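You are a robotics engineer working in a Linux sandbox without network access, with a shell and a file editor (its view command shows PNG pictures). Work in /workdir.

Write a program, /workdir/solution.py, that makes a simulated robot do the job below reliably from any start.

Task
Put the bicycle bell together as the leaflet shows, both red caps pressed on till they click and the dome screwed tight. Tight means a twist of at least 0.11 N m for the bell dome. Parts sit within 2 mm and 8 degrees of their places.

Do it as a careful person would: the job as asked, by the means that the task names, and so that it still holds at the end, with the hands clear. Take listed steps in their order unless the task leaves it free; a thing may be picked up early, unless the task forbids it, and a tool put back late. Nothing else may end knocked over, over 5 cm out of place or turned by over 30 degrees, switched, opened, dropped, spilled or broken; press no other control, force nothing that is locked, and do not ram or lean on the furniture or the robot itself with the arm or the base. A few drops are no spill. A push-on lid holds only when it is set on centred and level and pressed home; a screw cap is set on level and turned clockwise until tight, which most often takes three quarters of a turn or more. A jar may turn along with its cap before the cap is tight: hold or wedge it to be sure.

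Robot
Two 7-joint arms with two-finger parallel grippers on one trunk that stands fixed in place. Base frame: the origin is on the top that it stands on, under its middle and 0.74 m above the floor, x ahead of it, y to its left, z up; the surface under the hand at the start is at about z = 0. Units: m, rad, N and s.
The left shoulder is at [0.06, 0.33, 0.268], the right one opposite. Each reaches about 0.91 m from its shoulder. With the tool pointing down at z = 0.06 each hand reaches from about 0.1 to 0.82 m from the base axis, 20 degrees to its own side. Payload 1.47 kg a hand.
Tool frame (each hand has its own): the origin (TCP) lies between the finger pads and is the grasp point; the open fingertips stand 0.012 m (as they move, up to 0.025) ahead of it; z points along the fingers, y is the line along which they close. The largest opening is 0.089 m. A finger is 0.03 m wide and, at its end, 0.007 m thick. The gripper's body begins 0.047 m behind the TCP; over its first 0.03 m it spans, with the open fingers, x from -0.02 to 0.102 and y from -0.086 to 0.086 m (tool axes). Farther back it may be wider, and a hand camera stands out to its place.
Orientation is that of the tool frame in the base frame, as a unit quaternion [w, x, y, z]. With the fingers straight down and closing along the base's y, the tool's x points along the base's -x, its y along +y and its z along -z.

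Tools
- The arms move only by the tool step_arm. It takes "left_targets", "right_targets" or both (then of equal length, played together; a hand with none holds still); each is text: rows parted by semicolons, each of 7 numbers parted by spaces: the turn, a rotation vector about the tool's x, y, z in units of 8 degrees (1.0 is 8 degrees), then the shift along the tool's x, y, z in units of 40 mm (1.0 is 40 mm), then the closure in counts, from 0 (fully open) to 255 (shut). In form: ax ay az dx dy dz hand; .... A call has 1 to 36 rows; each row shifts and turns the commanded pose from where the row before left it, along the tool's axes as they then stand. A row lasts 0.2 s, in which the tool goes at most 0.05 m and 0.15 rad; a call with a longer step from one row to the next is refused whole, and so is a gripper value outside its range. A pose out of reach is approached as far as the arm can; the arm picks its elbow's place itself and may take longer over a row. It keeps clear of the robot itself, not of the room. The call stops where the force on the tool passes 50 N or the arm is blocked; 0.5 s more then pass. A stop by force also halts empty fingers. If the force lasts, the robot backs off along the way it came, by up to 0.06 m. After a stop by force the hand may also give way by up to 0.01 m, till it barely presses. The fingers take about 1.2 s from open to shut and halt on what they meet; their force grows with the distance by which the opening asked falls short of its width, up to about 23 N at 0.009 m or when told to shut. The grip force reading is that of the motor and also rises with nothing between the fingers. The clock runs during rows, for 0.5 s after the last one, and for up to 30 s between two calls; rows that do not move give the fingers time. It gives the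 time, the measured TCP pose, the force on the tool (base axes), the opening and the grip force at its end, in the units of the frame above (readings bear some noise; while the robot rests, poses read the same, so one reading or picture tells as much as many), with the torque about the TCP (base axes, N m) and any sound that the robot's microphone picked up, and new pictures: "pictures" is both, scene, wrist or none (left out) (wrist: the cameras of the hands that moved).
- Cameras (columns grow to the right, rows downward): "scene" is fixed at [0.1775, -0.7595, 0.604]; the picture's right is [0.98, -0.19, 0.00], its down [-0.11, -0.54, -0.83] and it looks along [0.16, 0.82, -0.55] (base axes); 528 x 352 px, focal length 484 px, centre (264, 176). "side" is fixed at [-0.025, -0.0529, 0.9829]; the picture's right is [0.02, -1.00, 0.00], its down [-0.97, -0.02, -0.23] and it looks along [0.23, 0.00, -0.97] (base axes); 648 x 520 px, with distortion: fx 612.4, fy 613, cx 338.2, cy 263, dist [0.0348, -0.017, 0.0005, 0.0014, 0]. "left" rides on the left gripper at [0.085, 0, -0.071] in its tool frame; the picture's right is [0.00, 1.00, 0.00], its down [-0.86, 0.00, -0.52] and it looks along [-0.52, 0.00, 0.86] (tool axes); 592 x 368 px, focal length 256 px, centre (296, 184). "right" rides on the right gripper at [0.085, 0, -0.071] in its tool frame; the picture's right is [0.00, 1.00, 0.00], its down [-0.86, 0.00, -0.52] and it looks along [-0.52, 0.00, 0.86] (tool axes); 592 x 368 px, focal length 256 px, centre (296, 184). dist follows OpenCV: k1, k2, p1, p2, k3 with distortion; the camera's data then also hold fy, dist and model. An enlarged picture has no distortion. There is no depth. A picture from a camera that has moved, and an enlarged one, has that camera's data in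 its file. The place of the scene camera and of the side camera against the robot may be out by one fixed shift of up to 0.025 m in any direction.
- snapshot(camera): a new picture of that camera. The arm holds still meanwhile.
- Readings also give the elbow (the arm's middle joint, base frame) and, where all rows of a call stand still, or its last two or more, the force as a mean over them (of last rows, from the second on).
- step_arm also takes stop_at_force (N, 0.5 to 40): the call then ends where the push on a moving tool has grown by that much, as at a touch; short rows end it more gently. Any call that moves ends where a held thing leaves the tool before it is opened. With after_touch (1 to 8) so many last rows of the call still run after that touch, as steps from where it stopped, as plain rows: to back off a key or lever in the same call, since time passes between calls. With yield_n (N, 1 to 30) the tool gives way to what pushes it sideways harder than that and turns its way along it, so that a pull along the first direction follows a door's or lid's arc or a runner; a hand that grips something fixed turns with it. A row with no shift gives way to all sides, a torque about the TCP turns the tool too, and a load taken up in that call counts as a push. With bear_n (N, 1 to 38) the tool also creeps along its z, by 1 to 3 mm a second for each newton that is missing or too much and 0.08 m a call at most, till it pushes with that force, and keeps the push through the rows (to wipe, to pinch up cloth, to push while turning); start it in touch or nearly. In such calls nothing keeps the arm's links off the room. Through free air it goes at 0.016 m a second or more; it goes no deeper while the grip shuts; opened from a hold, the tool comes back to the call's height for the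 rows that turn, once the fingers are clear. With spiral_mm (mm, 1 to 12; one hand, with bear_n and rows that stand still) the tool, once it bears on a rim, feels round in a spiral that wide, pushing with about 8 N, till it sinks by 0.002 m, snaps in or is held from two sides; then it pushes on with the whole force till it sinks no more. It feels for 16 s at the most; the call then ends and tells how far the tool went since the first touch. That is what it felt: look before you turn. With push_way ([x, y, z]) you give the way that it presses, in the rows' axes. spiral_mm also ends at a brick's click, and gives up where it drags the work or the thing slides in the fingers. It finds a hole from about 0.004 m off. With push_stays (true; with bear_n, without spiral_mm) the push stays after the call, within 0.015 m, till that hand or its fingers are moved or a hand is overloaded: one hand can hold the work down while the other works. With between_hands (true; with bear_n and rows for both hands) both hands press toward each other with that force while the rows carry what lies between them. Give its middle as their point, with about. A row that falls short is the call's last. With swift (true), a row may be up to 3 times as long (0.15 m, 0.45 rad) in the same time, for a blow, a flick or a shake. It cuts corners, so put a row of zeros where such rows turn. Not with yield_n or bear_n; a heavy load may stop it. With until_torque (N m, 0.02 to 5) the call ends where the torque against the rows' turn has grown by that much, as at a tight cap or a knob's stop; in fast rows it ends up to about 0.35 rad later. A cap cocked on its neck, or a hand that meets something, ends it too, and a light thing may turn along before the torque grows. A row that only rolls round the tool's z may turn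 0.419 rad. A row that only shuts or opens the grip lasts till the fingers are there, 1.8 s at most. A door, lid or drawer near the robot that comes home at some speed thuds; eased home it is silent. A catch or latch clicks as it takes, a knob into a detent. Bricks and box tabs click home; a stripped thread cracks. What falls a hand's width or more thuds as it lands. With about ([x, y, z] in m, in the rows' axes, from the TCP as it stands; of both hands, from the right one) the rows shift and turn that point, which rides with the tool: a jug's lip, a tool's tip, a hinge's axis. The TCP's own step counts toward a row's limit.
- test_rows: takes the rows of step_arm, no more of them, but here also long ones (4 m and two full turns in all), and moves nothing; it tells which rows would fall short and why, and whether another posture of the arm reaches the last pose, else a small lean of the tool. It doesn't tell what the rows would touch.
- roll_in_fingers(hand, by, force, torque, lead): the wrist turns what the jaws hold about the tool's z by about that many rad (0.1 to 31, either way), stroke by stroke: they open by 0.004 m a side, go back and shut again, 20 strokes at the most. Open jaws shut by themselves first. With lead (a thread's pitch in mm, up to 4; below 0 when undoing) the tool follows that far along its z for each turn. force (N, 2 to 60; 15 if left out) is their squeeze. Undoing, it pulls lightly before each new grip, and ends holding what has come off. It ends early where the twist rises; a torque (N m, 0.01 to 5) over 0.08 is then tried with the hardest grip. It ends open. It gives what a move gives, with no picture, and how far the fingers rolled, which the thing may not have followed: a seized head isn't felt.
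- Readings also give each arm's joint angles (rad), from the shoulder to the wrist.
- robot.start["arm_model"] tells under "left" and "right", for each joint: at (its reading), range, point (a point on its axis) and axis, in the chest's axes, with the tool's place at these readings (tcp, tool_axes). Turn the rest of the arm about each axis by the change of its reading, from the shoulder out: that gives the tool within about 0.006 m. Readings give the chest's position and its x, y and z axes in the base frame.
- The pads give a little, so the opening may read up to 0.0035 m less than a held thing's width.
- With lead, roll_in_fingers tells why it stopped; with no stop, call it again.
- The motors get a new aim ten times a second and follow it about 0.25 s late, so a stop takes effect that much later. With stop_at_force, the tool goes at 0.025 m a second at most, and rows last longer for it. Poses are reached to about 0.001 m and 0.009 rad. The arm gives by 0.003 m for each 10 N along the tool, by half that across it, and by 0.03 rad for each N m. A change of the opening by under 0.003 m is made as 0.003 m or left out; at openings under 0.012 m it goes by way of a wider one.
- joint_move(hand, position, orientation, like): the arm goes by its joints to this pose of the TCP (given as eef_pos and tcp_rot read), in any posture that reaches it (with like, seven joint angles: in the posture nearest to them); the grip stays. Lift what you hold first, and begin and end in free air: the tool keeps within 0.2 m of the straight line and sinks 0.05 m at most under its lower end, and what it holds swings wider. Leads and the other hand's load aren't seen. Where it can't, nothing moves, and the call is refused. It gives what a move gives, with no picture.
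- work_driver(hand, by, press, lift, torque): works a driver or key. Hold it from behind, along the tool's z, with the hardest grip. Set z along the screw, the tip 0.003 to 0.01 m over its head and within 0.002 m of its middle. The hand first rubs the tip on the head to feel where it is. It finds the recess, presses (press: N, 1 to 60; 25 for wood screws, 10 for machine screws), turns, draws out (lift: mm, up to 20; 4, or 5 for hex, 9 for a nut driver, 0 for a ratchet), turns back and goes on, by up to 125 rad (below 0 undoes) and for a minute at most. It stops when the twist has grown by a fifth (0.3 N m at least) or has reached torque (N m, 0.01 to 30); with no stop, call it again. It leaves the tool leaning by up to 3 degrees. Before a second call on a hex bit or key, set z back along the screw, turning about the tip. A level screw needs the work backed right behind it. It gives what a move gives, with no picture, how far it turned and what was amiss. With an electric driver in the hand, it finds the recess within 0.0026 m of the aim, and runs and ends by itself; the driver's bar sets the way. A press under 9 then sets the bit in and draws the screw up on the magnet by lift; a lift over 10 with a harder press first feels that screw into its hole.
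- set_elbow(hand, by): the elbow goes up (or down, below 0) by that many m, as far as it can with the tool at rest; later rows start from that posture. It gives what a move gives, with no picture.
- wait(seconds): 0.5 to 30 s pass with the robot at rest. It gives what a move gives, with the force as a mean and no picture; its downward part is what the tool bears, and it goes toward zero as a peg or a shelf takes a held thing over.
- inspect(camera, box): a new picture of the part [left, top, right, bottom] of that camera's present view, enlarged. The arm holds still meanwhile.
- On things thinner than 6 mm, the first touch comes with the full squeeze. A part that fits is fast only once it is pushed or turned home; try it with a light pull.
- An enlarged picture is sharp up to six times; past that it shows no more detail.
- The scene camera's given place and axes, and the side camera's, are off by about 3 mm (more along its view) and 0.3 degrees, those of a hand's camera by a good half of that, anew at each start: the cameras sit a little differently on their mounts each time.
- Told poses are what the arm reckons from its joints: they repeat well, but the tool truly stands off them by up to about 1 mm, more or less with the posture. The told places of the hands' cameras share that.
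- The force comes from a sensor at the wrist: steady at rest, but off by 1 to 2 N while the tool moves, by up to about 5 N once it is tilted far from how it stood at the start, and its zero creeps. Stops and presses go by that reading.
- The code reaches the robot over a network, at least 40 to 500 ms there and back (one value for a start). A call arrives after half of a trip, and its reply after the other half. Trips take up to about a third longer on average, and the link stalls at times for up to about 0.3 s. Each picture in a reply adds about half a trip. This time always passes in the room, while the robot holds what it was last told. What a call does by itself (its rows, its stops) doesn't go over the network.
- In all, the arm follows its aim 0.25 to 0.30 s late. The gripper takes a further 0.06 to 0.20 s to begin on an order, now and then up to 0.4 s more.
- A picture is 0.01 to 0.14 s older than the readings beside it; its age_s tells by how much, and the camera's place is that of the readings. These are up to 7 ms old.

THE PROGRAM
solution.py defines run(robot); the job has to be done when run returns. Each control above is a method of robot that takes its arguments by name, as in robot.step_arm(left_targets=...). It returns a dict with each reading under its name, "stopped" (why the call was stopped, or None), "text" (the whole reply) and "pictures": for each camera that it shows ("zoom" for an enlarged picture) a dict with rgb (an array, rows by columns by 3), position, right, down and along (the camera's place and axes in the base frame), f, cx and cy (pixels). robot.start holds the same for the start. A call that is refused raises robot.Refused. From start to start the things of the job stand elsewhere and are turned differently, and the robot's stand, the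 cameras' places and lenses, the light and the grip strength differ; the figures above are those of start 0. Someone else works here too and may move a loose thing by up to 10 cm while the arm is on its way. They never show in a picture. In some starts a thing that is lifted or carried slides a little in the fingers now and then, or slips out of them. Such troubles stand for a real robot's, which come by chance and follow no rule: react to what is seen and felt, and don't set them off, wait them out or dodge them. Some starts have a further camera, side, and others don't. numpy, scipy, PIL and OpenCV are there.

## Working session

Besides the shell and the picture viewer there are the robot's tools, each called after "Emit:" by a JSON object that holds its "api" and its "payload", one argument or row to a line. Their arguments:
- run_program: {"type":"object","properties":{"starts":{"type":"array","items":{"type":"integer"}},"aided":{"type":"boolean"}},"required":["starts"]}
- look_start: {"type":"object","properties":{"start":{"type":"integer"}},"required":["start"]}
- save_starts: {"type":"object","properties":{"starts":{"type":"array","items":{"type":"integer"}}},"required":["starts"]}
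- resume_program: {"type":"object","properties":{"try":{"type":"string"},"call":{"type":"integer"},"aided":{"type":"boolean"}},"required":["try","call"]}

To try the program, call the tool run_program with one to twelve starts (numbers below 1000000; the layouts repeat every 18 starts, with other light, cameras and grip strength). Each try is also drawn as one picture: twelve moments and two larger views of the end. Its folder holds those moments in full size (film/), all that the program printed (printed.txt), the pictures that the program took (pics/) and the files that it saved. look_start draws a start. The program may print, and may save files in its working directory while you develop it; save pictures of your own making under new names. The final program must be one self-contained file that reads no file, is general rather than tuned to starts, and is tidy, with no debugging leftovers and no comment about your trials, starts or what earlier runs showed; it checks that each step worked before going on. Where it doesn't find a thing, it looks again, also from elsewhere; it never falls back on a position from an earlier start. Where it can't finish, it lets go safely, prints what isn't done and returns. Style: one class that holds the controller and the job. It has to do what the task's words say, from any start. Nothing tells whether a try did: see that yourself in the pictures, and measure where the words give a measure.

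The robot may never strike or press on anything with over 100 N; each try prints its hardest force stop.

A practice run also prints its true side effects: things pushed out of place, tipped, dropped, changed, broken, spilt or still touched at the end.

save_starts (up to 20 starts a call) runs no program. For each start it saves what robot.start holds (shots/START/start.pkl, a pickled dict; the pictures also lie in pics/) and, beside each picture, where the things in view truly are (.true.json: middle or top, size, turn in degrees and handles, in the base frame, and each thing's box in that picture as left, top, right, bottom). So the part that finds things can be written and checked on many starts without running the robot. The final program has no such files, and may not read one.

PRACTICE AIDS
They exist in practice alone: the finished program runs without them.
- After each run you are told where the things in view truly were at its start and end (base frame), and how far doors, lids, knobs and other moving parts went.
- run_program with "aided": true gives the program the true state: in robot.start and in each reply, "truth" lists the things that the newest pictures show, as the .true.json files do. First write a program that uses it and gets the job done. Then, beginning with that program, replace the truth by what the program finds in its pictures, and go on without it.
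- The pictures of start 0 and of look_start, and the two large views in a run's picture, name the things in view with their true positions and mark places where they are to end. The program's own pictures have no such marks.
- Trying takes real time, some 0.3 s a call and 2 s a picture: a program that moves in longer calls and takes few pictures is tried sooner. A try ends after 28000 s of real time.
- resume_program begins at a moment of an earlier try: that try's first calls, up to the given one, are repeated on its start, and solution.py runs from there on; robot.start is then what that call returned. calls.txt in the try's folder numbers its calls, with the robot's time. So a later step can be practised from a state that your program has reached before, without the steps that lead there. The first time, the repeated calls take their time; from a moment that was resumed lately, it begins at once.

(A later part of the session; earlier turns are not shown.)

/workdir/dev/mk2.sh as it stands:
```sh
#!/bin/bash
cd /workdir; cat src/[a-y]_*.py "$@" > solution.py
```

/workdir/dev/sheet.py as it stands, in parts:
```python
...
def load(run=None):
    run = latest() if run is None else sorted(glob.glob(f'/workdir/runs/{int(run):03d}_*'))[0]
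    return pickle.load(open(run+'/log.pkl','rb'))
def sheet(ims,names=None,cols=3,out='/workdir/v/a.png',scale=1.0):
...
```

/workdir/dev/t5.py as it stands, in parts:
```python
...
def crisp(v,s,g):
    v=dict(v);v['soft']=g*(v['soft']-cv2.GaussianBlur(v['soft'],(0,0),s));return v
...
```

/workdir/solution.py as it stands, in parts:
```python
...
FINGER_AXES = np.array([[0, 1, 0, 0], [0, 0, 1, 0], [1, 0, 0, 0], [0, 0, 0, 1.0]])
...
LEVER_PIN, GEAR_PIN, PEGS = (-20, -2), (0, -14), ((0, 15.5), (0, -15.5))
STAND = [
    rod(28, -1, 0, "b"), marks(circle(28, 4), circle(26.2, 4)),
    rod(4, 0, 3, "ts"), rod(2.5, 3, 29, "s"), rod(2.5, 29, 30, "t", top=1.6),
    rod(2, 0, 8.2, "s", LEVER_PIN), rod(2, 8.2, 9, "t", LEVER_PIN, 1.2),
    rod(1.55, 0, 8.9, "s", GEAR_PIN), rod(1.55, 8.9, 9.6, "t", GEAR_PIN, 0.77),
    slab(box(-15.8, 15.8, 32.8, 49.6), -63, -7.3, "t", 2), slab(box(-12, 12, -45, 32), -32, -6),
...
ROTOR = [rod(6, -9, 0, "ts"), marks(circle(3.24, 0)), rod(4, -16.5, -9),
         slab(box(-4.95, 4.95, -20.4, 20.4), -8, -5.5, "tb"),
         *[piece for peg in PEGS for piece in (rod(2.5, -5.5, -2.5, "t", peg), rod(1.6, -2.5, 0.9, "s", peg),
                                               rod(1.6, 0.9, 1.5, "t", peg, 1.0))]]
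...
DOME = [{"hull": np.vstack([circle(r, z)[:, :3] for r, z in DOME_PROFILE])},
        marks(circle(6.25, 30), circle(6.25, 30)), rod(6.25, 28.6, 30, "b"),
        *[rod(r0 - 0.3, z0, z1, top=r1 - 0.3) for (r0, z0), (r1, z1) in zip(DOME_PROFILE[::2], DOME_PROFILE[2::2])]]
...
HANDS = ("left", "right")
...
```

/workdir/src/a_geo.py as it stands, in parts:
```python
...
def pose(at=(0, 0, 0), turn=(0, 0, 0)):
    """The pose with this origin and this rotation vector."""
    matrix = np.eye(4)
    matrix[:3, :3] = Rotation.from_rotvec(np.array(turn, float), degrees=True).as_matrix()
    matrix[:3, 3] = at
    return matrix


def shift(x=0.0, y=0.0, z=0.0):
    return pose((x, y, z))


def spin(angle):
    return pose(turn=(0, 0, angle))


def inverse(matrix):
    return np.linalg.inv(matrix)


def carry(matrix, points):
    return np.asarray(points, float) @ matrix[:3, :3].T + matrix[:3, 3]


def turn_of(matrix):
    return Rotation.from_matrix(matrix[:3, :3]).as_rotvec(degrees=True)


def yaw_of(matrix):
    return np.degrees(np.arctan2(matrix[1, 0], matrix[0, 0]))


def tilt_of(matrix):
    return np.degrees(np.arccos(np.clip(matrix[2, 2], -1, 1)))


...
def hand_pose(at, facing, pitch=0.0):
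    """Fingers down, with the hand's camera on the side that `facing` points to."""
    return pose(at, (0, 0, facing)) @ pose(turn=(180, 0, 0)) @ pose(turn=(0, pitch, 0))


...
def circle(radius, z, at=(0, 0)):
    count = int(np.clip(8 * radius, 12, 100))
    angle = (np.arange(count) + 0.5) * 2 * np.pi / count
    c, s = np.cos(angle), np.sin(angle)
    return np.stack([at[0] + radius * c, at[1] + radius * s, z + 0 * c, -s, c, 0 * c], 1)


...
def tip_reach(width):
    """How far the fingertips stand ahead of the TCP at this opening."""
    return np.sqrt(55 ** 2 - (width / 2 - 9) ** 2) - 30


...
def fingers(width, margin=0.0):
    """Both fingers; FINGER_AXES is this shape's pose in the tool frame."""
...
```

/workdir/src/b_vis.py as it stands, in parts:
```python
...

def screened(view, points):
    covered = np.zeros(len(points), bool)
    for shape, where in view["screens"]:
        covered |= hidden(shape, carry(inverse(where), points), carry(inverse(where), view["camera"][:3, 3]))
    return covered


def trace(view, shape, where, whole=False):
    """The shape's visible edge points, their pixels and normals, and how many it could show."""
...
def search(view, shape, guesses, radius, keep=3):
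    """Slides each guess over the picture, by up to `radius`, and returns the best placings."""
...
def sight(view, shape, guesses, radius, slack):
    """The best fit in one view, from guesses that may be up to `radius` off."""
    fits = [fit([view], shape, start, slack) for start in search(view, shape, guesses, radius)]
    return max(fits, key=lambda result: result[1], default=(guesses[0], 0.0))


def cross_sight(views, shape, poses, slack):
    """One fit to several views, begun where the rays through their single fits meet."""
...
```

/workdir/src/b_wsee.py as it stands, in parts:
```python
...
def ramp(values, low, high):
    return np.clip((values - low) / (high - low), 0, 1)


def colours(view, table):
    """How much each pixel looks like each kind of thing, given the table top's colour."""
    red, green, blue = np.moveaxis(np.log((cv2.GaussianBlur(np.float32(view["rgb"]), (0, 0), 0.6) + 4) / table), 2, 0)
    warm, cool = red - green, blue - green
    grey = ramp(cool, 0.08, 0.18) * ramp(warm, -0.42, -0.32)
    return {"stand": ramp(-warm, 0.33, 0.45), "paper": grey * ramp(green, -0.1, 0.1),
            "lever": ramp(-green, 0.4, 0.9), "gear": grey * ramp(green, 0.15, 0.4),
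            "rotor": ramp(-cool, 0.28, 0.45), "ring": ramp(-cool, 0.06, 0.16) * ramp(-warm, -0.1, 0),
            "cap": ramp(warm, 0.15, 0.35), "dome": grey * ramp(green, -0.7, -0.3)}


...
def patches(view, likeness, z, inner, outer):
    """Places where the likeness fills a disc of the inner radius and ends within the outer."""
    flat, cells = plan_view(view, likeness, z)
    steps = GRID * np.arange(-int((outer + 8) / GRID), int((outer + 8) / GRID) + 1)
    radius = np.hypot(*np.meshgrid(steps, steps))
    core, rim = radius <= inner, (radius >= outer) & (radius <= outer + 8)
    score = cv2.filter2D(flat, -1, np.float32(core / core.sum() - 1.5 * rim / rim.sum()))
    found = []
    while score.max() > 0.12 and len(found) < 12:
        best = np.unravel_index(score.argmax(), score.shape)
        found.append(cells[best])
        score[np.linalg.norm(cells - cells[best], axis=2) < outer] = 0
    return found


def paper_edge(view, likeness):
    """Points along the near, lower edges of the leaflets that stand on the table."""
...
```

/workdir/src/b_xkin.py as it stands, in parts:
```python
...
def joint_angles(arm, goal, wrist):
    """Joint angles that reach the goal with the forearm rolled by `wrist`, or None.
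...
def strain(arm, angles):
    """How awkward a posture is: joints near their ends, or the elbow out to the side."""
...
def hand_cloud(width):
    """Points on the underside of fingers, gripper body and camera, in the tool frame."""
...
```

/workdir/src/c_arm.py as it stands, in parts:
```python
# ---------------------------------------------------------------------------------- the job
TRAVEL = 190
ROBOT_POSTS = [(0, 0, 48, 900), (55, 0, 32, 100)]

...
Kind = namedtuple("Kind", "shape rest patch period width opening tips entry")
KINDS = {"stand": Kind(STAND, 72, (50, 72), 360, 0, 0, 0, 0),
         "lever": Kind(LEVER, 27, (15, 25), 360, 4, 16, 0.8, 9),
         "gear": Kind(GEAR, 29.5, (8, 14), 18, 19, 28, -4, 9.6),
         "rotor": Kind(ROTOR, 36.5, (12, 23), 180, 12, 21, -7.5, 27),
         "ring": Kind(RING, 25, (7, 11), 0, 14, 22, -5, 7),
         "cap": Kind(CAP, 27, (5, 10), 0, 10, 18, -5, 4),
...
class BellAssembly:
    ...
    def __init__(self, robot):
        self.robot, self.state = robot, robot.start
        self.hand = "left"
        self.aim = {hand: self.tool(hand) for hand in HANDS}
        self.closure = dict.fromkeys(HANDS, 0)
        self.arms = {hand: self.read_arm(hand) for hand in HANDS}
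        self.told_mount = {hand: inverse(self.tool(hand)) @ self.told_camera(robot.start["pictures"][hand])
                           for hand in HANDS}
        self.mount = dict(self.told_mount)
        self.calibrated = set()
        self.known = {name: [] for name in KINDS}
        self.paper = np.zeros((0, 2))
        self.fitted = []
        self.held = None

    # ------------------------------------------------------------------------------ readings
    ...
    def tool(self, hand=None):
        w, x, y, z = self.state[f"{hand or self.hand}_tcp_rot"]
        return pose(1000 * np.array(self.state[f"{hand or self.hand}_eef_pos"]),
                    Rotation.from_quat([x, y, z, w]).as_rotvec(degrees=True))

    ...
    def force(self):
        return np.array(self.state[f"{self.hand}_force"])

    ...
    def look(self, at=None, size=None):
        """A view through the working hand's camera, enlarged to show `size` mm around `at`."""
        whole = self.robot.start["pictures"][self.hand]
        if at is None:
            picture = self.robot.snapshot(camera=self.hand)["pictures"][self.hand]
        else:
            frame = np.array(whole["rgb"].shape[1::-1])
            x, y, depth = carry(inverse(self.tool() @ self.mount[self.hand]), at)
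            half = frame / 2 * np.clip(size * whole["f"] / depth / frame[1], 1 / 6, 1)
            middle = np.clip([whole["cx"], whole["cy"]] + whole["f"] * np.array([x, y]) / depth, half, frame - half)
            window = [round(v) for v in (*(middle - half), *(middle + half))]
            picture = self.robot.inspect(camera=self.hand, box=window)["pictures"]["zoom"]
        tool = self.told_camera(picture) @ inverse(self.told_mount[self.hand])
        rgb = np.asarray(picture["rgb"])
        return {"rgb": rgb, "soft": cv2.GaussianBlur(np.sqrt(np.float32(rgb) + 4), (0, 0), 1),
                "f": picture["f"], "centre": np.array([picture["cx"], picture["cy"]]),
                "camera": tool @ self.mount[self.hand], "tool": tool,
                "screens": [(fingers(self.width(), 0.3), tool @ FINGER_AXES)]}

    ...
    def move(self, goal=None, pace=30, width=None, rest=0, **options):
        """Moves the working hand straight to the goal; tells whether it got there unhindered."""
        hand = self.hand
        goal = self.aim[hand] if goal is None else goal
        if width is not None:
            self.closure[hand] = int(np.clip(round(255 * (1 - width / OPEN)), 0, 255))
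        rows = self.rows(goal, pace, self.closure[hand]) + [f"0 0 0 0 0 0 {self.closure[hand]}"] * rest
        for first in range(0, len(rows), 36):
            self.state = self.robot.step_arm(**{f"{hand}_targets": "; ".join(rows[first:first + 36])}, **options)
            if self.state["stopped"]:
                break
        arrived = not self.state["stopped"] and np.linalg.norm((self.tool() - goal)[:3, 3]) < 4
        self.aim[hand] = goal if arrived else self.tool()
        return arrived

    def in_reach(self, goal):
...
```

View /workdir/v/a.png

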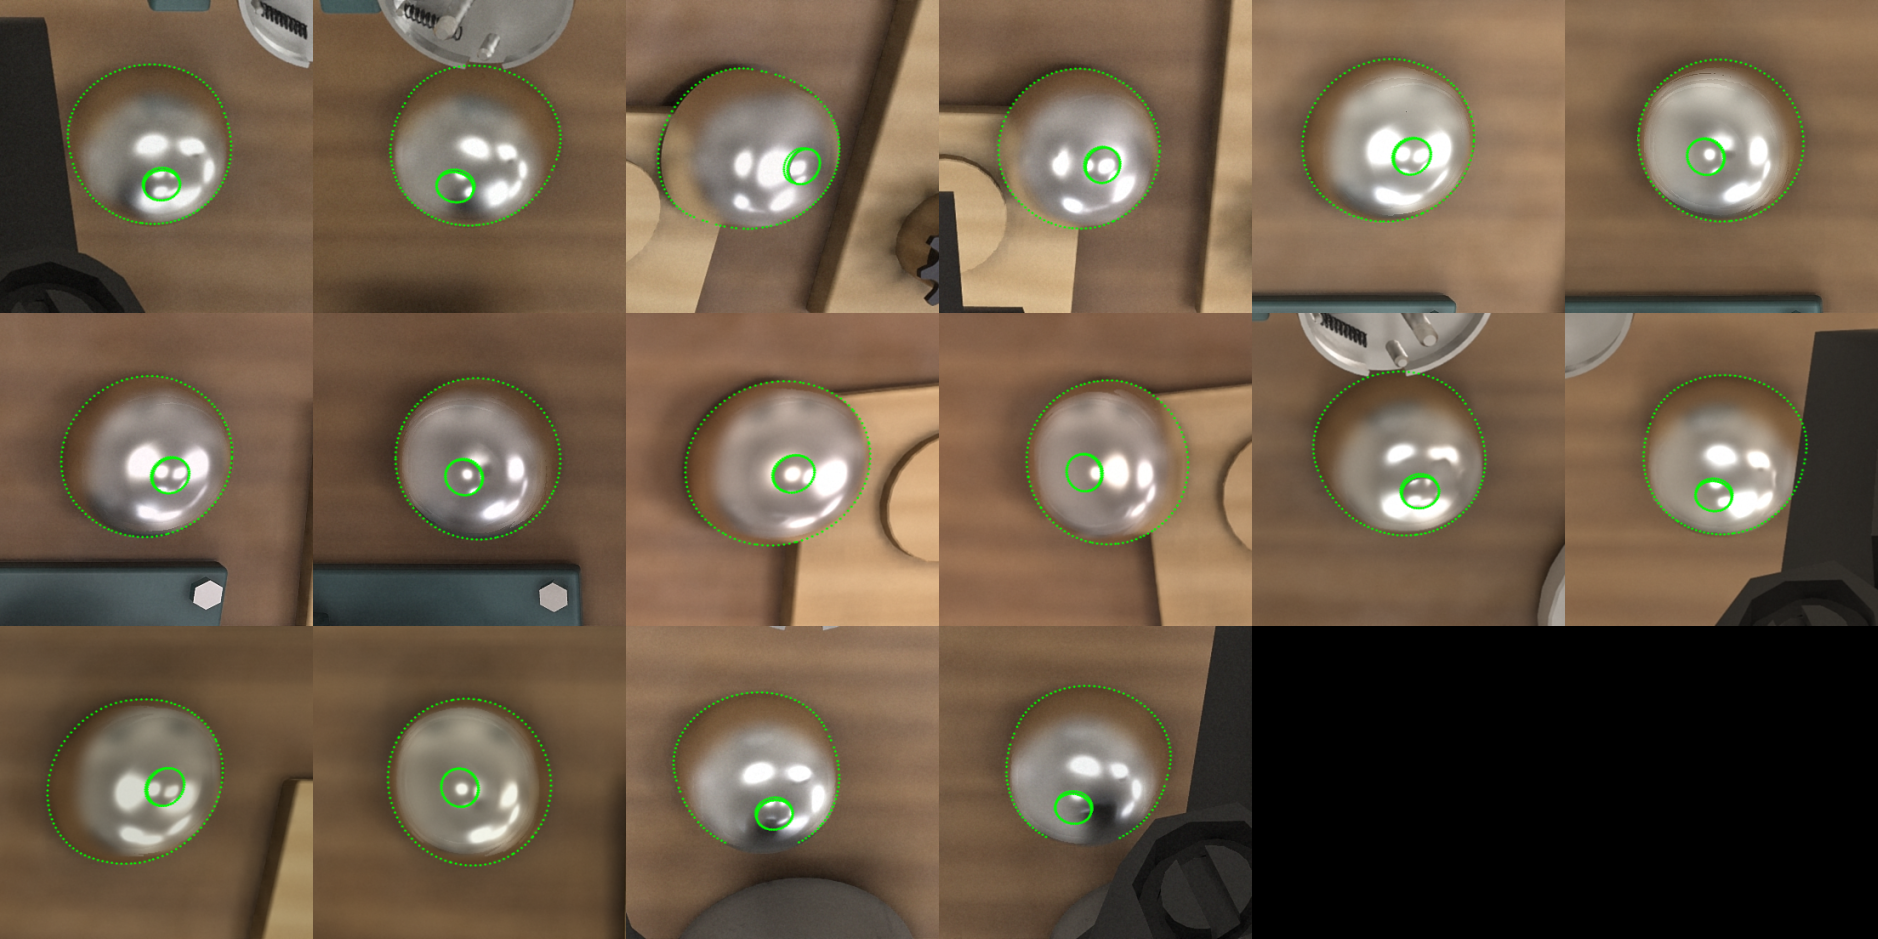

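```bash
cd /workdir/src; python3 - <<'E'
s=open('b_vis.py').read()
s=s.replace('''def screened(''','''def crisp(view):
    """The view with soft reflections taken out, for the mirror-bright dome."""
    return {**view, "soft": 2 * (view["soft"] - cv2.GaussianBlur(view["soft"], (0, 0), 2))}


def screened(''')
open('b_vis.py','w').write(s)
s=open('b_wsee.py').read()
s=s.replace('''"lever": ramp(-green, 0.4, 0.9),''','''"lever": ramp(cv2.medianBlur(np.uint8(np.clip(60 * green + 150, 0, 255)), 41) / 60 - 2.5 - green, 0.4, 0.8)
            * ramp(warm, -0.33, -0.25), ''')
s=s.replace("while score.max() > 0.12","while score.max() > 0.1")
open('b_wsee.py','w').write(s)
s=open('c_arm.py').read()
s=s.replace('''        self.fitted = []
        self.held = None
''','''        self.wrist = dict.fromkeys(HANDS, 0)
        self.fitted = []
        self.held = None
''')
s=s.replace('''"screens": [(fingers(self.width(), 0.3), tool @ FINGER_AXES)]}''','''"screens": [(fingers(self.width(), 0.3), tool @ FINGER_AXES)]}''')
s=s.replace('Kind(STAND, 72, (50, 72)','Kind(STAND, 72, (40, 72)')
s+='''    def rise(self, height=TRAVEL):
        """Draws the hand straight up to at least this height."""
        missing = height - self.aim[self.hand][2, 3]
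        return missing < 1 or self.move(shift(z=missing) @ self.aim[self.hand])

    def swing(self, goal, wrist=0):
        """Carries the hand by the joints to a goal in free air; the forearm rolls over only high up."""
        hand = self.hand
        stages = [goal]
        if wrist != self.wrist[hand]:
            self.rise(ROLL_HEIGHT)
            stages.insert(0, shift(z=max(0, ROLL_HEIGHT - goal[2, 3])) @ goal)
        self.rise()
        for stage in stages:
            angles = joint_angles(self.arms[hand], stage, wrist)
            if angles is None:
                continue
            x, y, z, w = Rotation.from_matrix(stage[:3, :3]).as_quat().tolist()
            try:
                self.state = self.robot.joint_move(hand=hand, position=(stage[:3, 3] / 1000).tolist(),
                                                   orientation=[w, x, y, z], like=np.radians(angles).tolist())
            except self.robot.Refused:
                return False
            self.wrist[hand] = wrist
            if not self.arrive(stage):
                return False
        return angles is not None

    def park(self):
        """Puts the working hand high on its own side, clear of the work and of the other arm."""
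        self.swing(hand_pose((300, 370 if self.hand == "left" else -370, 520), 0))

    def use(self, hand):
        if hand != self.hand:
            self.park()
            self.hand = hand
        if hand not in self.calibrated:
            self.calibrate()

'''
s=s.replace('''        arrived = not self.state["stopped"] and np.linalg.norm((self.tool() - goal)[:3, 3]) < 4
        self.aim[hand] = goal if arrived else self.tool()
        return arrived
''','''        return self.arrive(goal)

    def arrive(self, goal):
        """Whether the last call reached its goal; later rows start from there, or else from the hand."""
        arrived = not self.state["stopped"] and np.linalg.norm((self.tool() - goal)[:3, 3]) < 12
        self.aim[self.hand] = goal if arrived else self.tool()
        return arrived
''')
s=s.replace("TRAVEL = 190\n","TRAVEL, ROLL_HEIGHT = 190, 270\n")
open('c_arm.py','w').write(s)
E
cat > d_find.py <<'E'
    # ------------------------------------------------------------------------------ finding

    def calibrate(self):
        """Finds how the camera truly sits on the hand from pictures of its own fingers."""
        for y in (0, 150, -150):
            side = 1 if self.hand == "left" else -1
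            self.swing(hand_pose((340, side * (200 + y), 340), 0, 12))
            views = []
            for width in (60, 24):
                self.move(width=width)
                view = self.look(carry(self.tool(), (0, 0, 8)), 55)
                views.append({**view, "screens": [], "shape": fingers(self.width()),
                              "camera": self.told_mount[self.hand]})
            start = search(views[1], views[1]["shape"], [FINGER_AXES], 6)[0]
            where, share = max((fit(views, None, FINGER_AXES, (2, 2, 2, 0.2, 0.2, 0.05), start @ shift(x=along),
                                    (12, 10, 8, 6, 4, 3, 2.5, 2.5)) for along in (-3, 0, 3)),
                               key=lambda result: result[1])
            if share > 0.55:
                self.mount[self.hand] = FINGER_AXES @ inverse(where) @ self.told_mount[self.hand]
                self.calibrated.add(self.hand)
                return
        raise RuntimeError(f"the {self.hand} camera does not show its fingers")

    def assembly(self):
        """The stand and the parts on it, as (shape, pose) pairs."""
        return [(shape, stand @ seat) for stand in self.known["stand"]
                for shape, seat in [(STAND, np.eye(4)), *self.fitted]]

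    def identify(self, name, view, place, radius):
        """Fits a kind of thing, turned any way, near a place."""
        kind = KINDS[name]
        upright = shift(place[0], place[1], kind.rest)
        if name == "dome":
            leaning = [upright @ shift(z=6) @ spin(a) @ pose(turn=(14, 0, 0)) @ spin(-a) for a in range(0, 360, 45)]
            return sight(crisp(view), DOME, [upright, *leaning], radius, (5, 5, 2, 4, 4, 0.1))
        guesses = [upright @ spin(angle) for angle in range(0, kind.period or 1, 6 if name == "gear" else 9)]
        return sight(view, kind.shape, guesses, radius, (5, 5, 1.5, 0.3, 0.3, 10 if kind.period else 0.1))

    def scan(self, y, wanted):
        """Looks over the table from one station and takes a close look at whatever may be wanted."""
        self.move(width=0)
        if not self.swing(hand_pose((340, y, 320), 0, 12)):
            return
        view = self.look()
        likeness = colours(view, np.median(np.float32(view["rgb"][60:230]).reshape(-1, 3), 0) + 4)
        self.paper = np.vstack([self.paper, paper_edge(view, likeness["paper"])])
        for name, count in wanted.items():
            kind, misses = KINDS[name], 0
            view["screens"] = [(fingers(0, 1), view["tool"] @ FINGER_AXES), *self.assembly()]
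            for place in patches(view, likeness[name], 20, *kind.patch):
                if len(self.known[name]) >= count or misses >= 3:
                    break
                taken = any(np.linalg.norm(where[:2, 3] - place[:2]) < KINDS[other].patch[1] + 4
                            for other in KINDS if other != "stand" for where in self.known[other])
                if taken or screened(view, [place])[0] or self.paper_gap(place[None]) < 0:
                    continue
                close = self.look(place + (0, 0, 25 * (name == "stand")), 2.6 * kind.patch[1] + 20)
                close["screens"] += self.assembly()
                where, share = self.identify(name, close, place, 12 + kind.patch[1] / 2)
                if share > 0.62:
                    self.known[name].append(where)
                else:
                    misses += 1

    def survey(self, wanted):
        """Goes from station to station until so many of each kind are known."""
        def missing():
            return {name: count for name, count in wanted.items() if len(self.known[name]) < count}

        self.use("left")
        for y in (200, -60, 330, -300):
            if not self.known["stand"]:
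                self.scan(y, missing())
        for offset in (-120, 120, 0, -270, 270, -190, 190):
            if self.known["stand"] and missing():
                self.scan(self.known["stand"][0][1, 3] + offset, missing())

    def paper_gap(self, points):
        """How far the points stay in front of the leaflets, which lean away from the robot."""
        beside = np.abs(points[:, 1:2] - self.paper[:, 1]) < 15
        return np.min(np.where(beside, self.paper[:, 0] + 0.4 * points[:, 2:] - points[:, :1], 999), initial=999)

    def clearance(self, tool, width, but=None):
        """The least gap between the hand at this pose and the things on the table."""
        posts = ROBOT_POSTS + [(*self.arms[hand]["point"][0, :2], 62, 330) for hand in HANDS]
        for stand in self.known["stand"]:
            posts += [(*carry(stand, (x, y, 0))[:2], radius, stand[2, 3] + top) for x, y, radius, top in STAND_POSTS]
        for name in set(KINDS) - {"stand"}:
            posts += [(*where[:2, 3], KINDS[name].patch[1] - 3, where[2, 3] + (30 if name == "dome" else 6))
                      for where in self.known[name] if where is not but]
        posts, points = np.array(posts), carry(tool, hand_cloud(width))
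        gaps = np.maximum(np.linalg.norm(points[:, None, :2] - posts[:, :2], axis=2) - posts[:, 2],
                          points[:, 2:] - posts[:, 3])
        return min(gaps.min(), self.paper_gap(points))

    def hover(self, goal, wrist, target, size, lift, width):
        """Brings the hand to `lift` over the goal, with a steep view of the target on the way
        and a slanting one there. Returns both views, or None if the hand was hindered."""
        high = max(95, 145 - goal[2, 3])
        for x, y in ((-70, 0), (-30, 60), (-30, -60), (0, 0)):
            first = goal @ shift(x, y, -high)
            if (strain(self.arms[self.hand], joint_angles(self.arms[self.hand], first, wrist)) < 4
                    and self.clearance(first, width) > 12):
                break
        if not (self.swing(shift(z=max(0, TRAVEL - first[2, 3])) @ first, wrist)
                and self.move(first, width=None if self.held else width)):
            return None
        views = [self.look(target, size)]
        if not (self.move(goal @ shift(z=-high)) and self.move(goal @ shift(z=-lift), 20)):
            return None
        return views + [self.look(target, size)]

E
sed -i 's/^ROBOT_POSTS = .*/# Things to keep clear of, as upright cylinders: x, y, radius, top.\nROBOT_POSTS = [(0, 0, 48, 900), (55, 0, 32, 100)]\nSTAND_POSTS = [(0, 0, 30, 32), (-38, 0, 9, 14), (0, 41, 19, -6), (0, -33, 16, -6), (0, 35, 41, -56), (0, -35, 41, -56)]/' c_arm.py
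cat > e_job.py <<'E'
    # ------------------------------------------------------------------------------ picking

    def plan(self, name, where, seat):
        """Chooses hand, wrist postures and grip for taking a part from `where` to its seat."""
        kind, options = KINDS[name], []
        stand = self.known["stand"][0]
        level = kind.tips + tip_reach(kind.width)
        outward = np.sign(seat[1, 3]) * {"gear": 9.5, "ring": 7, "cap": 7}.get(name, 0)
        turns = range(0, 360, 36 if name == "gear" else kind.period or 30)
        for facing in (90, -90):
            grip = hand_pose((-18.3 * (name == "lever"), outward, level), facing)
            for turn in turns:
                take = where @ spin(turn) @ grip
                gap = self.clearance(take, kind.opening, but=where)
                for hand in HANDS if gap > 2 else ():
                    costs = []
                    for goal in (take, stand @ seat @ grip):
                        over = shift(z=max(0, TRAVEL - goal[2, 3])) @ goal
                        costs.append([sum(weight * strain(self.arms[hand], joint_angles(self.arms[hand], at, wrist))
                                          for at, weight in ((goal, 1), (over, 0.3))) for wrist in WRISTS])
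                    for i, j in np.ndindex(len(WRISTS), len(WRISTS)):
                        cost = costs[0][i] + costs[1][j] + (i != j) + 0.3 * (hand != self.hand) + max(0, 20 - gap) / 5
                        options.append((cost, hand, WRISTS[i], WRISTS[j], turn, grip))
        return [option[1:] for option in sorted(options, key=lambda option: option[0]) if option[0] < np.inf]

    def in_hand(self, name, guess, slack=0.4):
        """Where the part sits in the tool frame, and how well the picture shows it there."""
        kind = KINDS[name]
        view = self.look(carry(self.tool() @ guess, (0, 0, 15 * (name == "dome"))), 2 * kind.patch[1] + 6)
        view = crisp(view) if name == "dome" else view
        where, share = fit([view], kind.shape, view["tool"] @ guess, (slack, slack, slack, 2, 2, 4 if kind.period else 0.1))
        return inverse(view["tool"]) @ where, share

    def pick(self, name, seat):
        """Takes a part of this kind so that it can go onto the seat; returns the wrist posture for that."""
        kind = KINDS[name]
        for attempt in range(5):
            if not self.known[name]:
                self.survey({name: 1})
            if not self.known[name]:
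                break
            where = self.known[name][0]
            plans = self.plan(name, where, seat)
            if not plans:
                raise RuntimeError(f"there is no room to grip the {name}")
            hand, wrist, seat_wrist, turn, grip = plans[0]
            self.use(hand)
            self.known[name].pop(0)
            centre = carry(where, (0, 0, 15 * (name == "dome")))
            views = self.hover(where @ spin(turn) @ grip, wrist, centre, 2 * kind.patch[1] + 14, 36, kind.opening)
            if views is None:
                continue
            views = [crisp(view) if name == "dome" else view for view in views]
            slack = (5, 5, 2, *[4 if name == "dome" else 0.3] * 2, 10 if kind.period else 0.1)
            singles = [sight(view, kind.shape, [where], 8, slack)[0] for view in views]
            where, share = cross_sight(views, kind.shape, singles, slack)
            if share < 0.55:
                continue
            if tilt_of(where) < 4:
                where = shift(*where[:3, 3]) @ spin(yaw_of(where))
            take = where @ spin(turn) @ grip
            if not (self.move(take @ shift(z=-20), 10) and self.move(take, 3, stop_at_force=6)):
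                self.move(self.aim[hand] @ shift(z=-40))
                continue
            self.move(width=0)
            held = inverse(self.tool()) @ where @ spin(turn)
            self.in_hand(name, held)
            self.move(take @ shift(z=-20), 3)
            held, share = self.in_hand(name, held)
            if abs(self.width() - kind.width) < 4 and share > 0.5:
                self.held = (name, held)
                return seat_wrist
            self.move(take, 3, stop_at_force=6)
            self.move(width=kind.opening)
            self.move(self.aim[hand] @ shift(z=-40), 10)
        raise RuntimeError(f"the {name} could not be picked up")

    # ------------------------------------------------------------------------------ placing

    def locate_stand(self, views):
        """Measures the stand anew, and the rotor on it, as this hand sees them."""
        name, held = self.held
        for view in views:
            view["screens"] = [*view["screens"], (KINDS[name].shape, view["tool"] @ held), *self.assembly()[1:]]
        slack = (3, 3, 3, 0.1, 0.1, 1)
        singles = [sight(view, STAND, self.known["stand"], 5, slack)[0] for view in views]
        stand, share = cross_sight(views, STAND, singles, slack)
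        self.known["stand"] = [stand]
        return stand, share

    def place(self, name, seat, wrist):
        kind = KINDS[name]
        stand = self.known["stand"][0]
        views = self.hover(stand @ seat @ inverse(self.held[1]), wrist, carry(stand, (0, 0, 8)), 70,
                           kind.entry + 22, kind.width)
        own = [view["screens"] for view in views]
        stand, share = self.locate_stand(views)
        if name in ("ring", "cap"):
            for view, screens in zip(views, own):
                view["screens"] = [*screens, (kind.shape, view["tool"] @ self.held[1]),
                                   *[pair for pair in self.assembly() if pair[0] is not ROTOR]]
            rotor, share = fit(views, ROTOR, stand @ shift(z=19.5), (0.2, 0.2, 0.3, 0.5, 0.5, 5))
            seat = inverse(stand) @ rotor @ shift(z=-19.5) @ seat
        held, share = self.in_hand(name, self.held[1])
        goal = stand @ seat @ inverse(held)
        goal = hand_pose((0, 0, 0), yaw_of(goal))
        goal = shift(*((stand @ seat)[:3, 3] - (goal @ held)[:3, 3])) @ goal
        self.move(goal @ shift(z=-kind.entry - 2), 8)
        done = self.move(goal, 1, rest=2, stop_at_force=5)
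        if name == "cap":
            self.move(self.aim[self.hand] @ shift(z=8), 0.5, stop_at_force=30)
        self.in_hand(name, held)
        self.move(width=kind.opening)
        self.held = None
        self.move(goal @ shift(z=-kind.entry - 22), 8)
        view = self.look(carry(stand @ seat, (0, 0, 0)), 50)
        view["screens"] += self.assembly()
        where, share = sight(view, kind.shape, [stand @ seat], 4, (0.3, 0.3, 3, 1, 1, 10 if kind.period else 0.1))
        print("SEATED", name, (inverse(stand @ seat) @ where)[:3, 3].round(2), turn_of(inverse(stand @ seat) @ where).round(1), round(share, 2))
        self.fitted.append((kind.shape, seat))

    def run(self):
        for self.hand in ("right", "left"):
            self.rise(400)
            self.park()
        self.survey({"stand": 1, "dome": 1, "lever": 1, "gear": 1, "rotor": 1, "cap": 2, "ring": 2})
        steps = [("lever", shift(*LEVER_PIN, 7) @ spin(-10)), ("gear", shift(*GEAR_PIN, 9.5)), ("rotor", shift(z=19.5)),
                 *[("ring", shift(*peg, 17)) for peg in PEGS], *[("cap", shift(*peg, 24)) for peg in PEGS]]
        for name, seat in steps:
            self.place(name, seat, self.pick(name, seat))
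        self.park()

E
cat > /workdir/dev/dbg.py <<'E'

# ======================= development only
import pickle, os, sys, traceback, time
np.set_printoptions(precision=2, suppress=True, linewidth=200)
LOG = []; DEPTH = [0]; BOT = [None]; _out = open('trace.txt', 'w')
def P(*a): print(*a, file=_out, flush=True)
def vec(T): return np.r_[T[:3, 3], turn_of(T)]
def _name(shape):
    return next((k for k, v in KINDS.items() if v.shape is shape), 'fingers' if shape is None else 'other')
def _wrapfit(f, multi):
    def g(views, shape, *a, **k):
        DEPTH[0] += 1
        try: r = f(views, shape, *a, **k)
        finally: DEPTH[0] -= 1
        if DEPTH[0] == 0:
            vs = views if multi else [views]
            guess = a[0] if f.__name__ == 'fit' else a[0][-1 if multi else 0]
            P(f'   {f.__name__} {_name(shape)} v{[v["id"] for v in vs]} at', r[0][:3, 3], 'yaw %.1f tilt %.1f q %.2f' % (yaw_of(r[0]), tilt_of(r[0]), r[1]), 'd', vec(inverse(guess) @ r[0]))
            for v in vs:
                LOG[v['id']]['fits'].append((_name(shape), r[0], r[1], np.float32(trace(v, v.get('shape', shape), r[0])[1]), [(_name(s), T) for s, T in v['screens']]))
        return r
    return g
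fit = _wrapfit(fit, True); sight = _wrapfit(sight, False); cross_sight = _wrapfit(cross_sight, True)
class Dbg(BellAssembly):
    def look(self, at=None, size=None):
        v = super().look(at, size); v['id'] = len(LOG)
        LOG.append({**{k: v[k] for k in ('rgb', 'f', 'centre', 'camera', 'tool')}, 'w': self.width(), 'hand': self.hand, 'mount': self.mount[self.hand], 'fits': [], 'name': sys._getframe(1).f_code.co_name})
        return v
    def _say(self, what, goal, ok):
        h = self.hand; s = self.state
        t = s['text']; snd = ' '.join(l for l in t.split('\n') if not any(l.startswith(p) for p in ('time_s', 'left_', 'right_', 'chest', 'head')) and l.strip())
        P(f"{s['time_s']:.0f} {what} {h[0]}", goal[:3, 3].round(1), '%.0f' % yaw_of(goal), 'err', (inverse(goal) @ self.tool())[:3, 3].round(1), 'F', (self.force() @ goal[:3, :3]).round(1), 'Tz %.2f w %.1f' % (s[h + '_torque'][2], self.width()),
          *([np.degrees(s[h + '_joint angles']).round().astype(int)] if what == 'swing' or not ok else []), '' if ok else 'FAIL', snd[:300])
    def move(self, goal=None, *a, **k):
        g = self.aim[self.hand] if goal is None else goal
        ok = super().move(goal, *a, **k); self._say('move', g, ok); return ok
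    def swing(self, goal, *a, **k):
        ok = super().swing(goal, *a, **k); self._say('swing', goal, ok); return ok
    def pick(self, name, *a):
        P('== pick', name); return super().pick(name, *a)
    def place(self, name, *a):
        P('== place', name, vec(self.held[1])); return super().place(name, *a)
def run(robot):
    try:
        Dbg(robot).run()
    except Exception:
        P(traceback.format_exc()); print(traceback.format_exc()[-600:])
    pickle.dump(LOG, open('log.pkl', 'wb'))
E
cat > /workdir/dev/show.py <<'E'
import sys,pickle,glob,cv2,numpy as np
from sheet import sheet
# show.py run start idx cols scale [raw]
a=sys.argv
p=sorted(glob.glob(f'/workdir/runs/{int(a[1]):03d}_start{a[2]}*/log.pkl'))[0];L=pickle.load(open(p,'rb'))
idx=list(range(len(L)));idx=eval('idx['+a[3]+']') if ':' in a[3] else eval('['+a[3]+']')
O=[];N=[]
for i in idx:
    d=L[i];im=d['rgb'].copy();last={}
    for f in d['fits']: last[f[0]]=f
    if len(a)<7:
      for f,col in zip(last.values(),((0,255,0),(255,0,255),(0,255,255),(255,0,0))):
        for u in f[3]: cv2.circle(im,tuple(int(round((c-.5)*16)) for c in u),13,col,-1,cv2.LINE_AA,4)
    O.append(im);N.append(f"{i} {d['name']} "+' '.join(f'{k} {f[2]:.2f}' for k,f in last.items()))
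sheet(O,N,int(a[4]),scale=float(a[5]))
E
cd /workdir; dev/mk2.sh dev/dbg.py; python3 -c "import solution"; rm -f trace.txt
```

```text
(no output)
```

Emit:
{"api": "run_program", "payload": {
  "starts": [0]
}}

```text
start 0: the program ran to its end; ended at 286 s after 208 calls; force stops 0; side effects: none; picture: runs/013_start0/film.png
truly, at the start (base frame, m): thumb lever middle [0.3, 0.122, 0.027], turned -97.0 degrees; white gear middle [0.239, 0.132, 0.025], turned -97.0 degrees; yellow striker rotor middle [0.192, 0.138, 0.029], turned -97.0 degrees; brass striker ring middle [0.2, -0.179, 0.024], turned -95.0 degrees; brass striker ring middle [0.195, -0.231, 0.024], turned -95.0 degrees; red peg cap middle [0.154, -0.175, 0.024], turned -95.0 degrees; red peg cap middle [0.149, -0.227, 0.024], turned -95.0 degrees; bell dome middle [0.102, -0.016, 0.015], turned 172.0 degrees; rusty sprocket middle [0.293, -0.372, 0.026], turned -90.0 degrees; bell leaflet middle [0.499, -0.132, 0.133], turned -88.0 degrees; black sprocket middle [0.217, -0.336, 0.026], turned -90.0 degrees; red knurled ring middle [0.293, -0.452, 0.026], turned -90.0 degrees; gold sprocket middle [0.217, -0.412, 0.026], turned -90.0 degrees; sprocket board middle [0.255, -0.412, 0.014], turned -90.0 degrees; dome board middle [0.214, -0.207, 0.013], turned -95.0 degrees; gear board middle [0.251, 0.13, 0.014], turned -97.0 degrees
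truly, at the end (base frame, m): thumb lever middle [0.212, -0.064, 0.079], turned -90.0 degrees; white gear middle [0.235, -0.074, 0.077], turned -179.0 degrees; yellow striker rotor middle [0.235, -0.06, 0.084], turned -90.0 degrees; brass striker ring middle [0.2, -0.179, 0.024], turned -95.0 degrees; brass striker ring middle [0.195, -0.231, 0.024], turned -95.0 degrees; red peg cap middle [0.154, -0.175, 0.024], turned -95.0 degrees; red peg cap middle [0.149, -0.227, 0.024], turned -95.0 degrees; bell dome middle [0.102, -0.016, 0.015], turned 172.0 degrees; dome board middle [0.214, -0.207, 0.013], turned -95.0 degrees; black sprocket middle [0.217, -0.336, 0.026], turned -90.0 degrees; rusty sprocket middle [0.293, -0.372, 0.026], turned -90.0 degrees; gold sprocket middle [0.217, -0.412, 0.026], turned -90.0 degrees; sprocket board middle [0.255, -0.412, 0.014], turned -90.0 degrees; red knurled ring middle [0.293, -0.452, 0.026], turned -90.0 degrees; new silver sprocket middle [0.217, -0.488, 0.026], turned -90.0 degrees; bell leaflet middle [0.499, -0.132, 0.133], turned -88.0 degrees
SEATED lever [-0.23  0.29  0.42] [ 1.1  0.1 -1.4] 0.74
SEATED gear [-0.12 -0.78  0.32] [ 0.2 -0.   0.5] 0.86
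SEATED rotor [-0.1   0.53  0.14] [-0.1  0.1 -0.1] 0.86
Traceback (most recent call last):
  File "solution.py", line 903, in run
    Dbg(robot).run()
    ~~~~~~~~~~~~~~^^
  File "solution.py", line 856, in run
    self.place(name, seat, self.pick(name, seat))
                           ~~~~~~~~~^^^^^^^^^^^^
  File "solution.py", line 898, in pick
    P('== pick', name); return super().pick(name, *a)
                               ~~~~~~~~~~~~^^^^^^^^^^
  File "solution.py", line 802, in pick
    raise RuntimeError(f"the {name} could not be picked up")
RuntimeError: the ring could not be picked up
```

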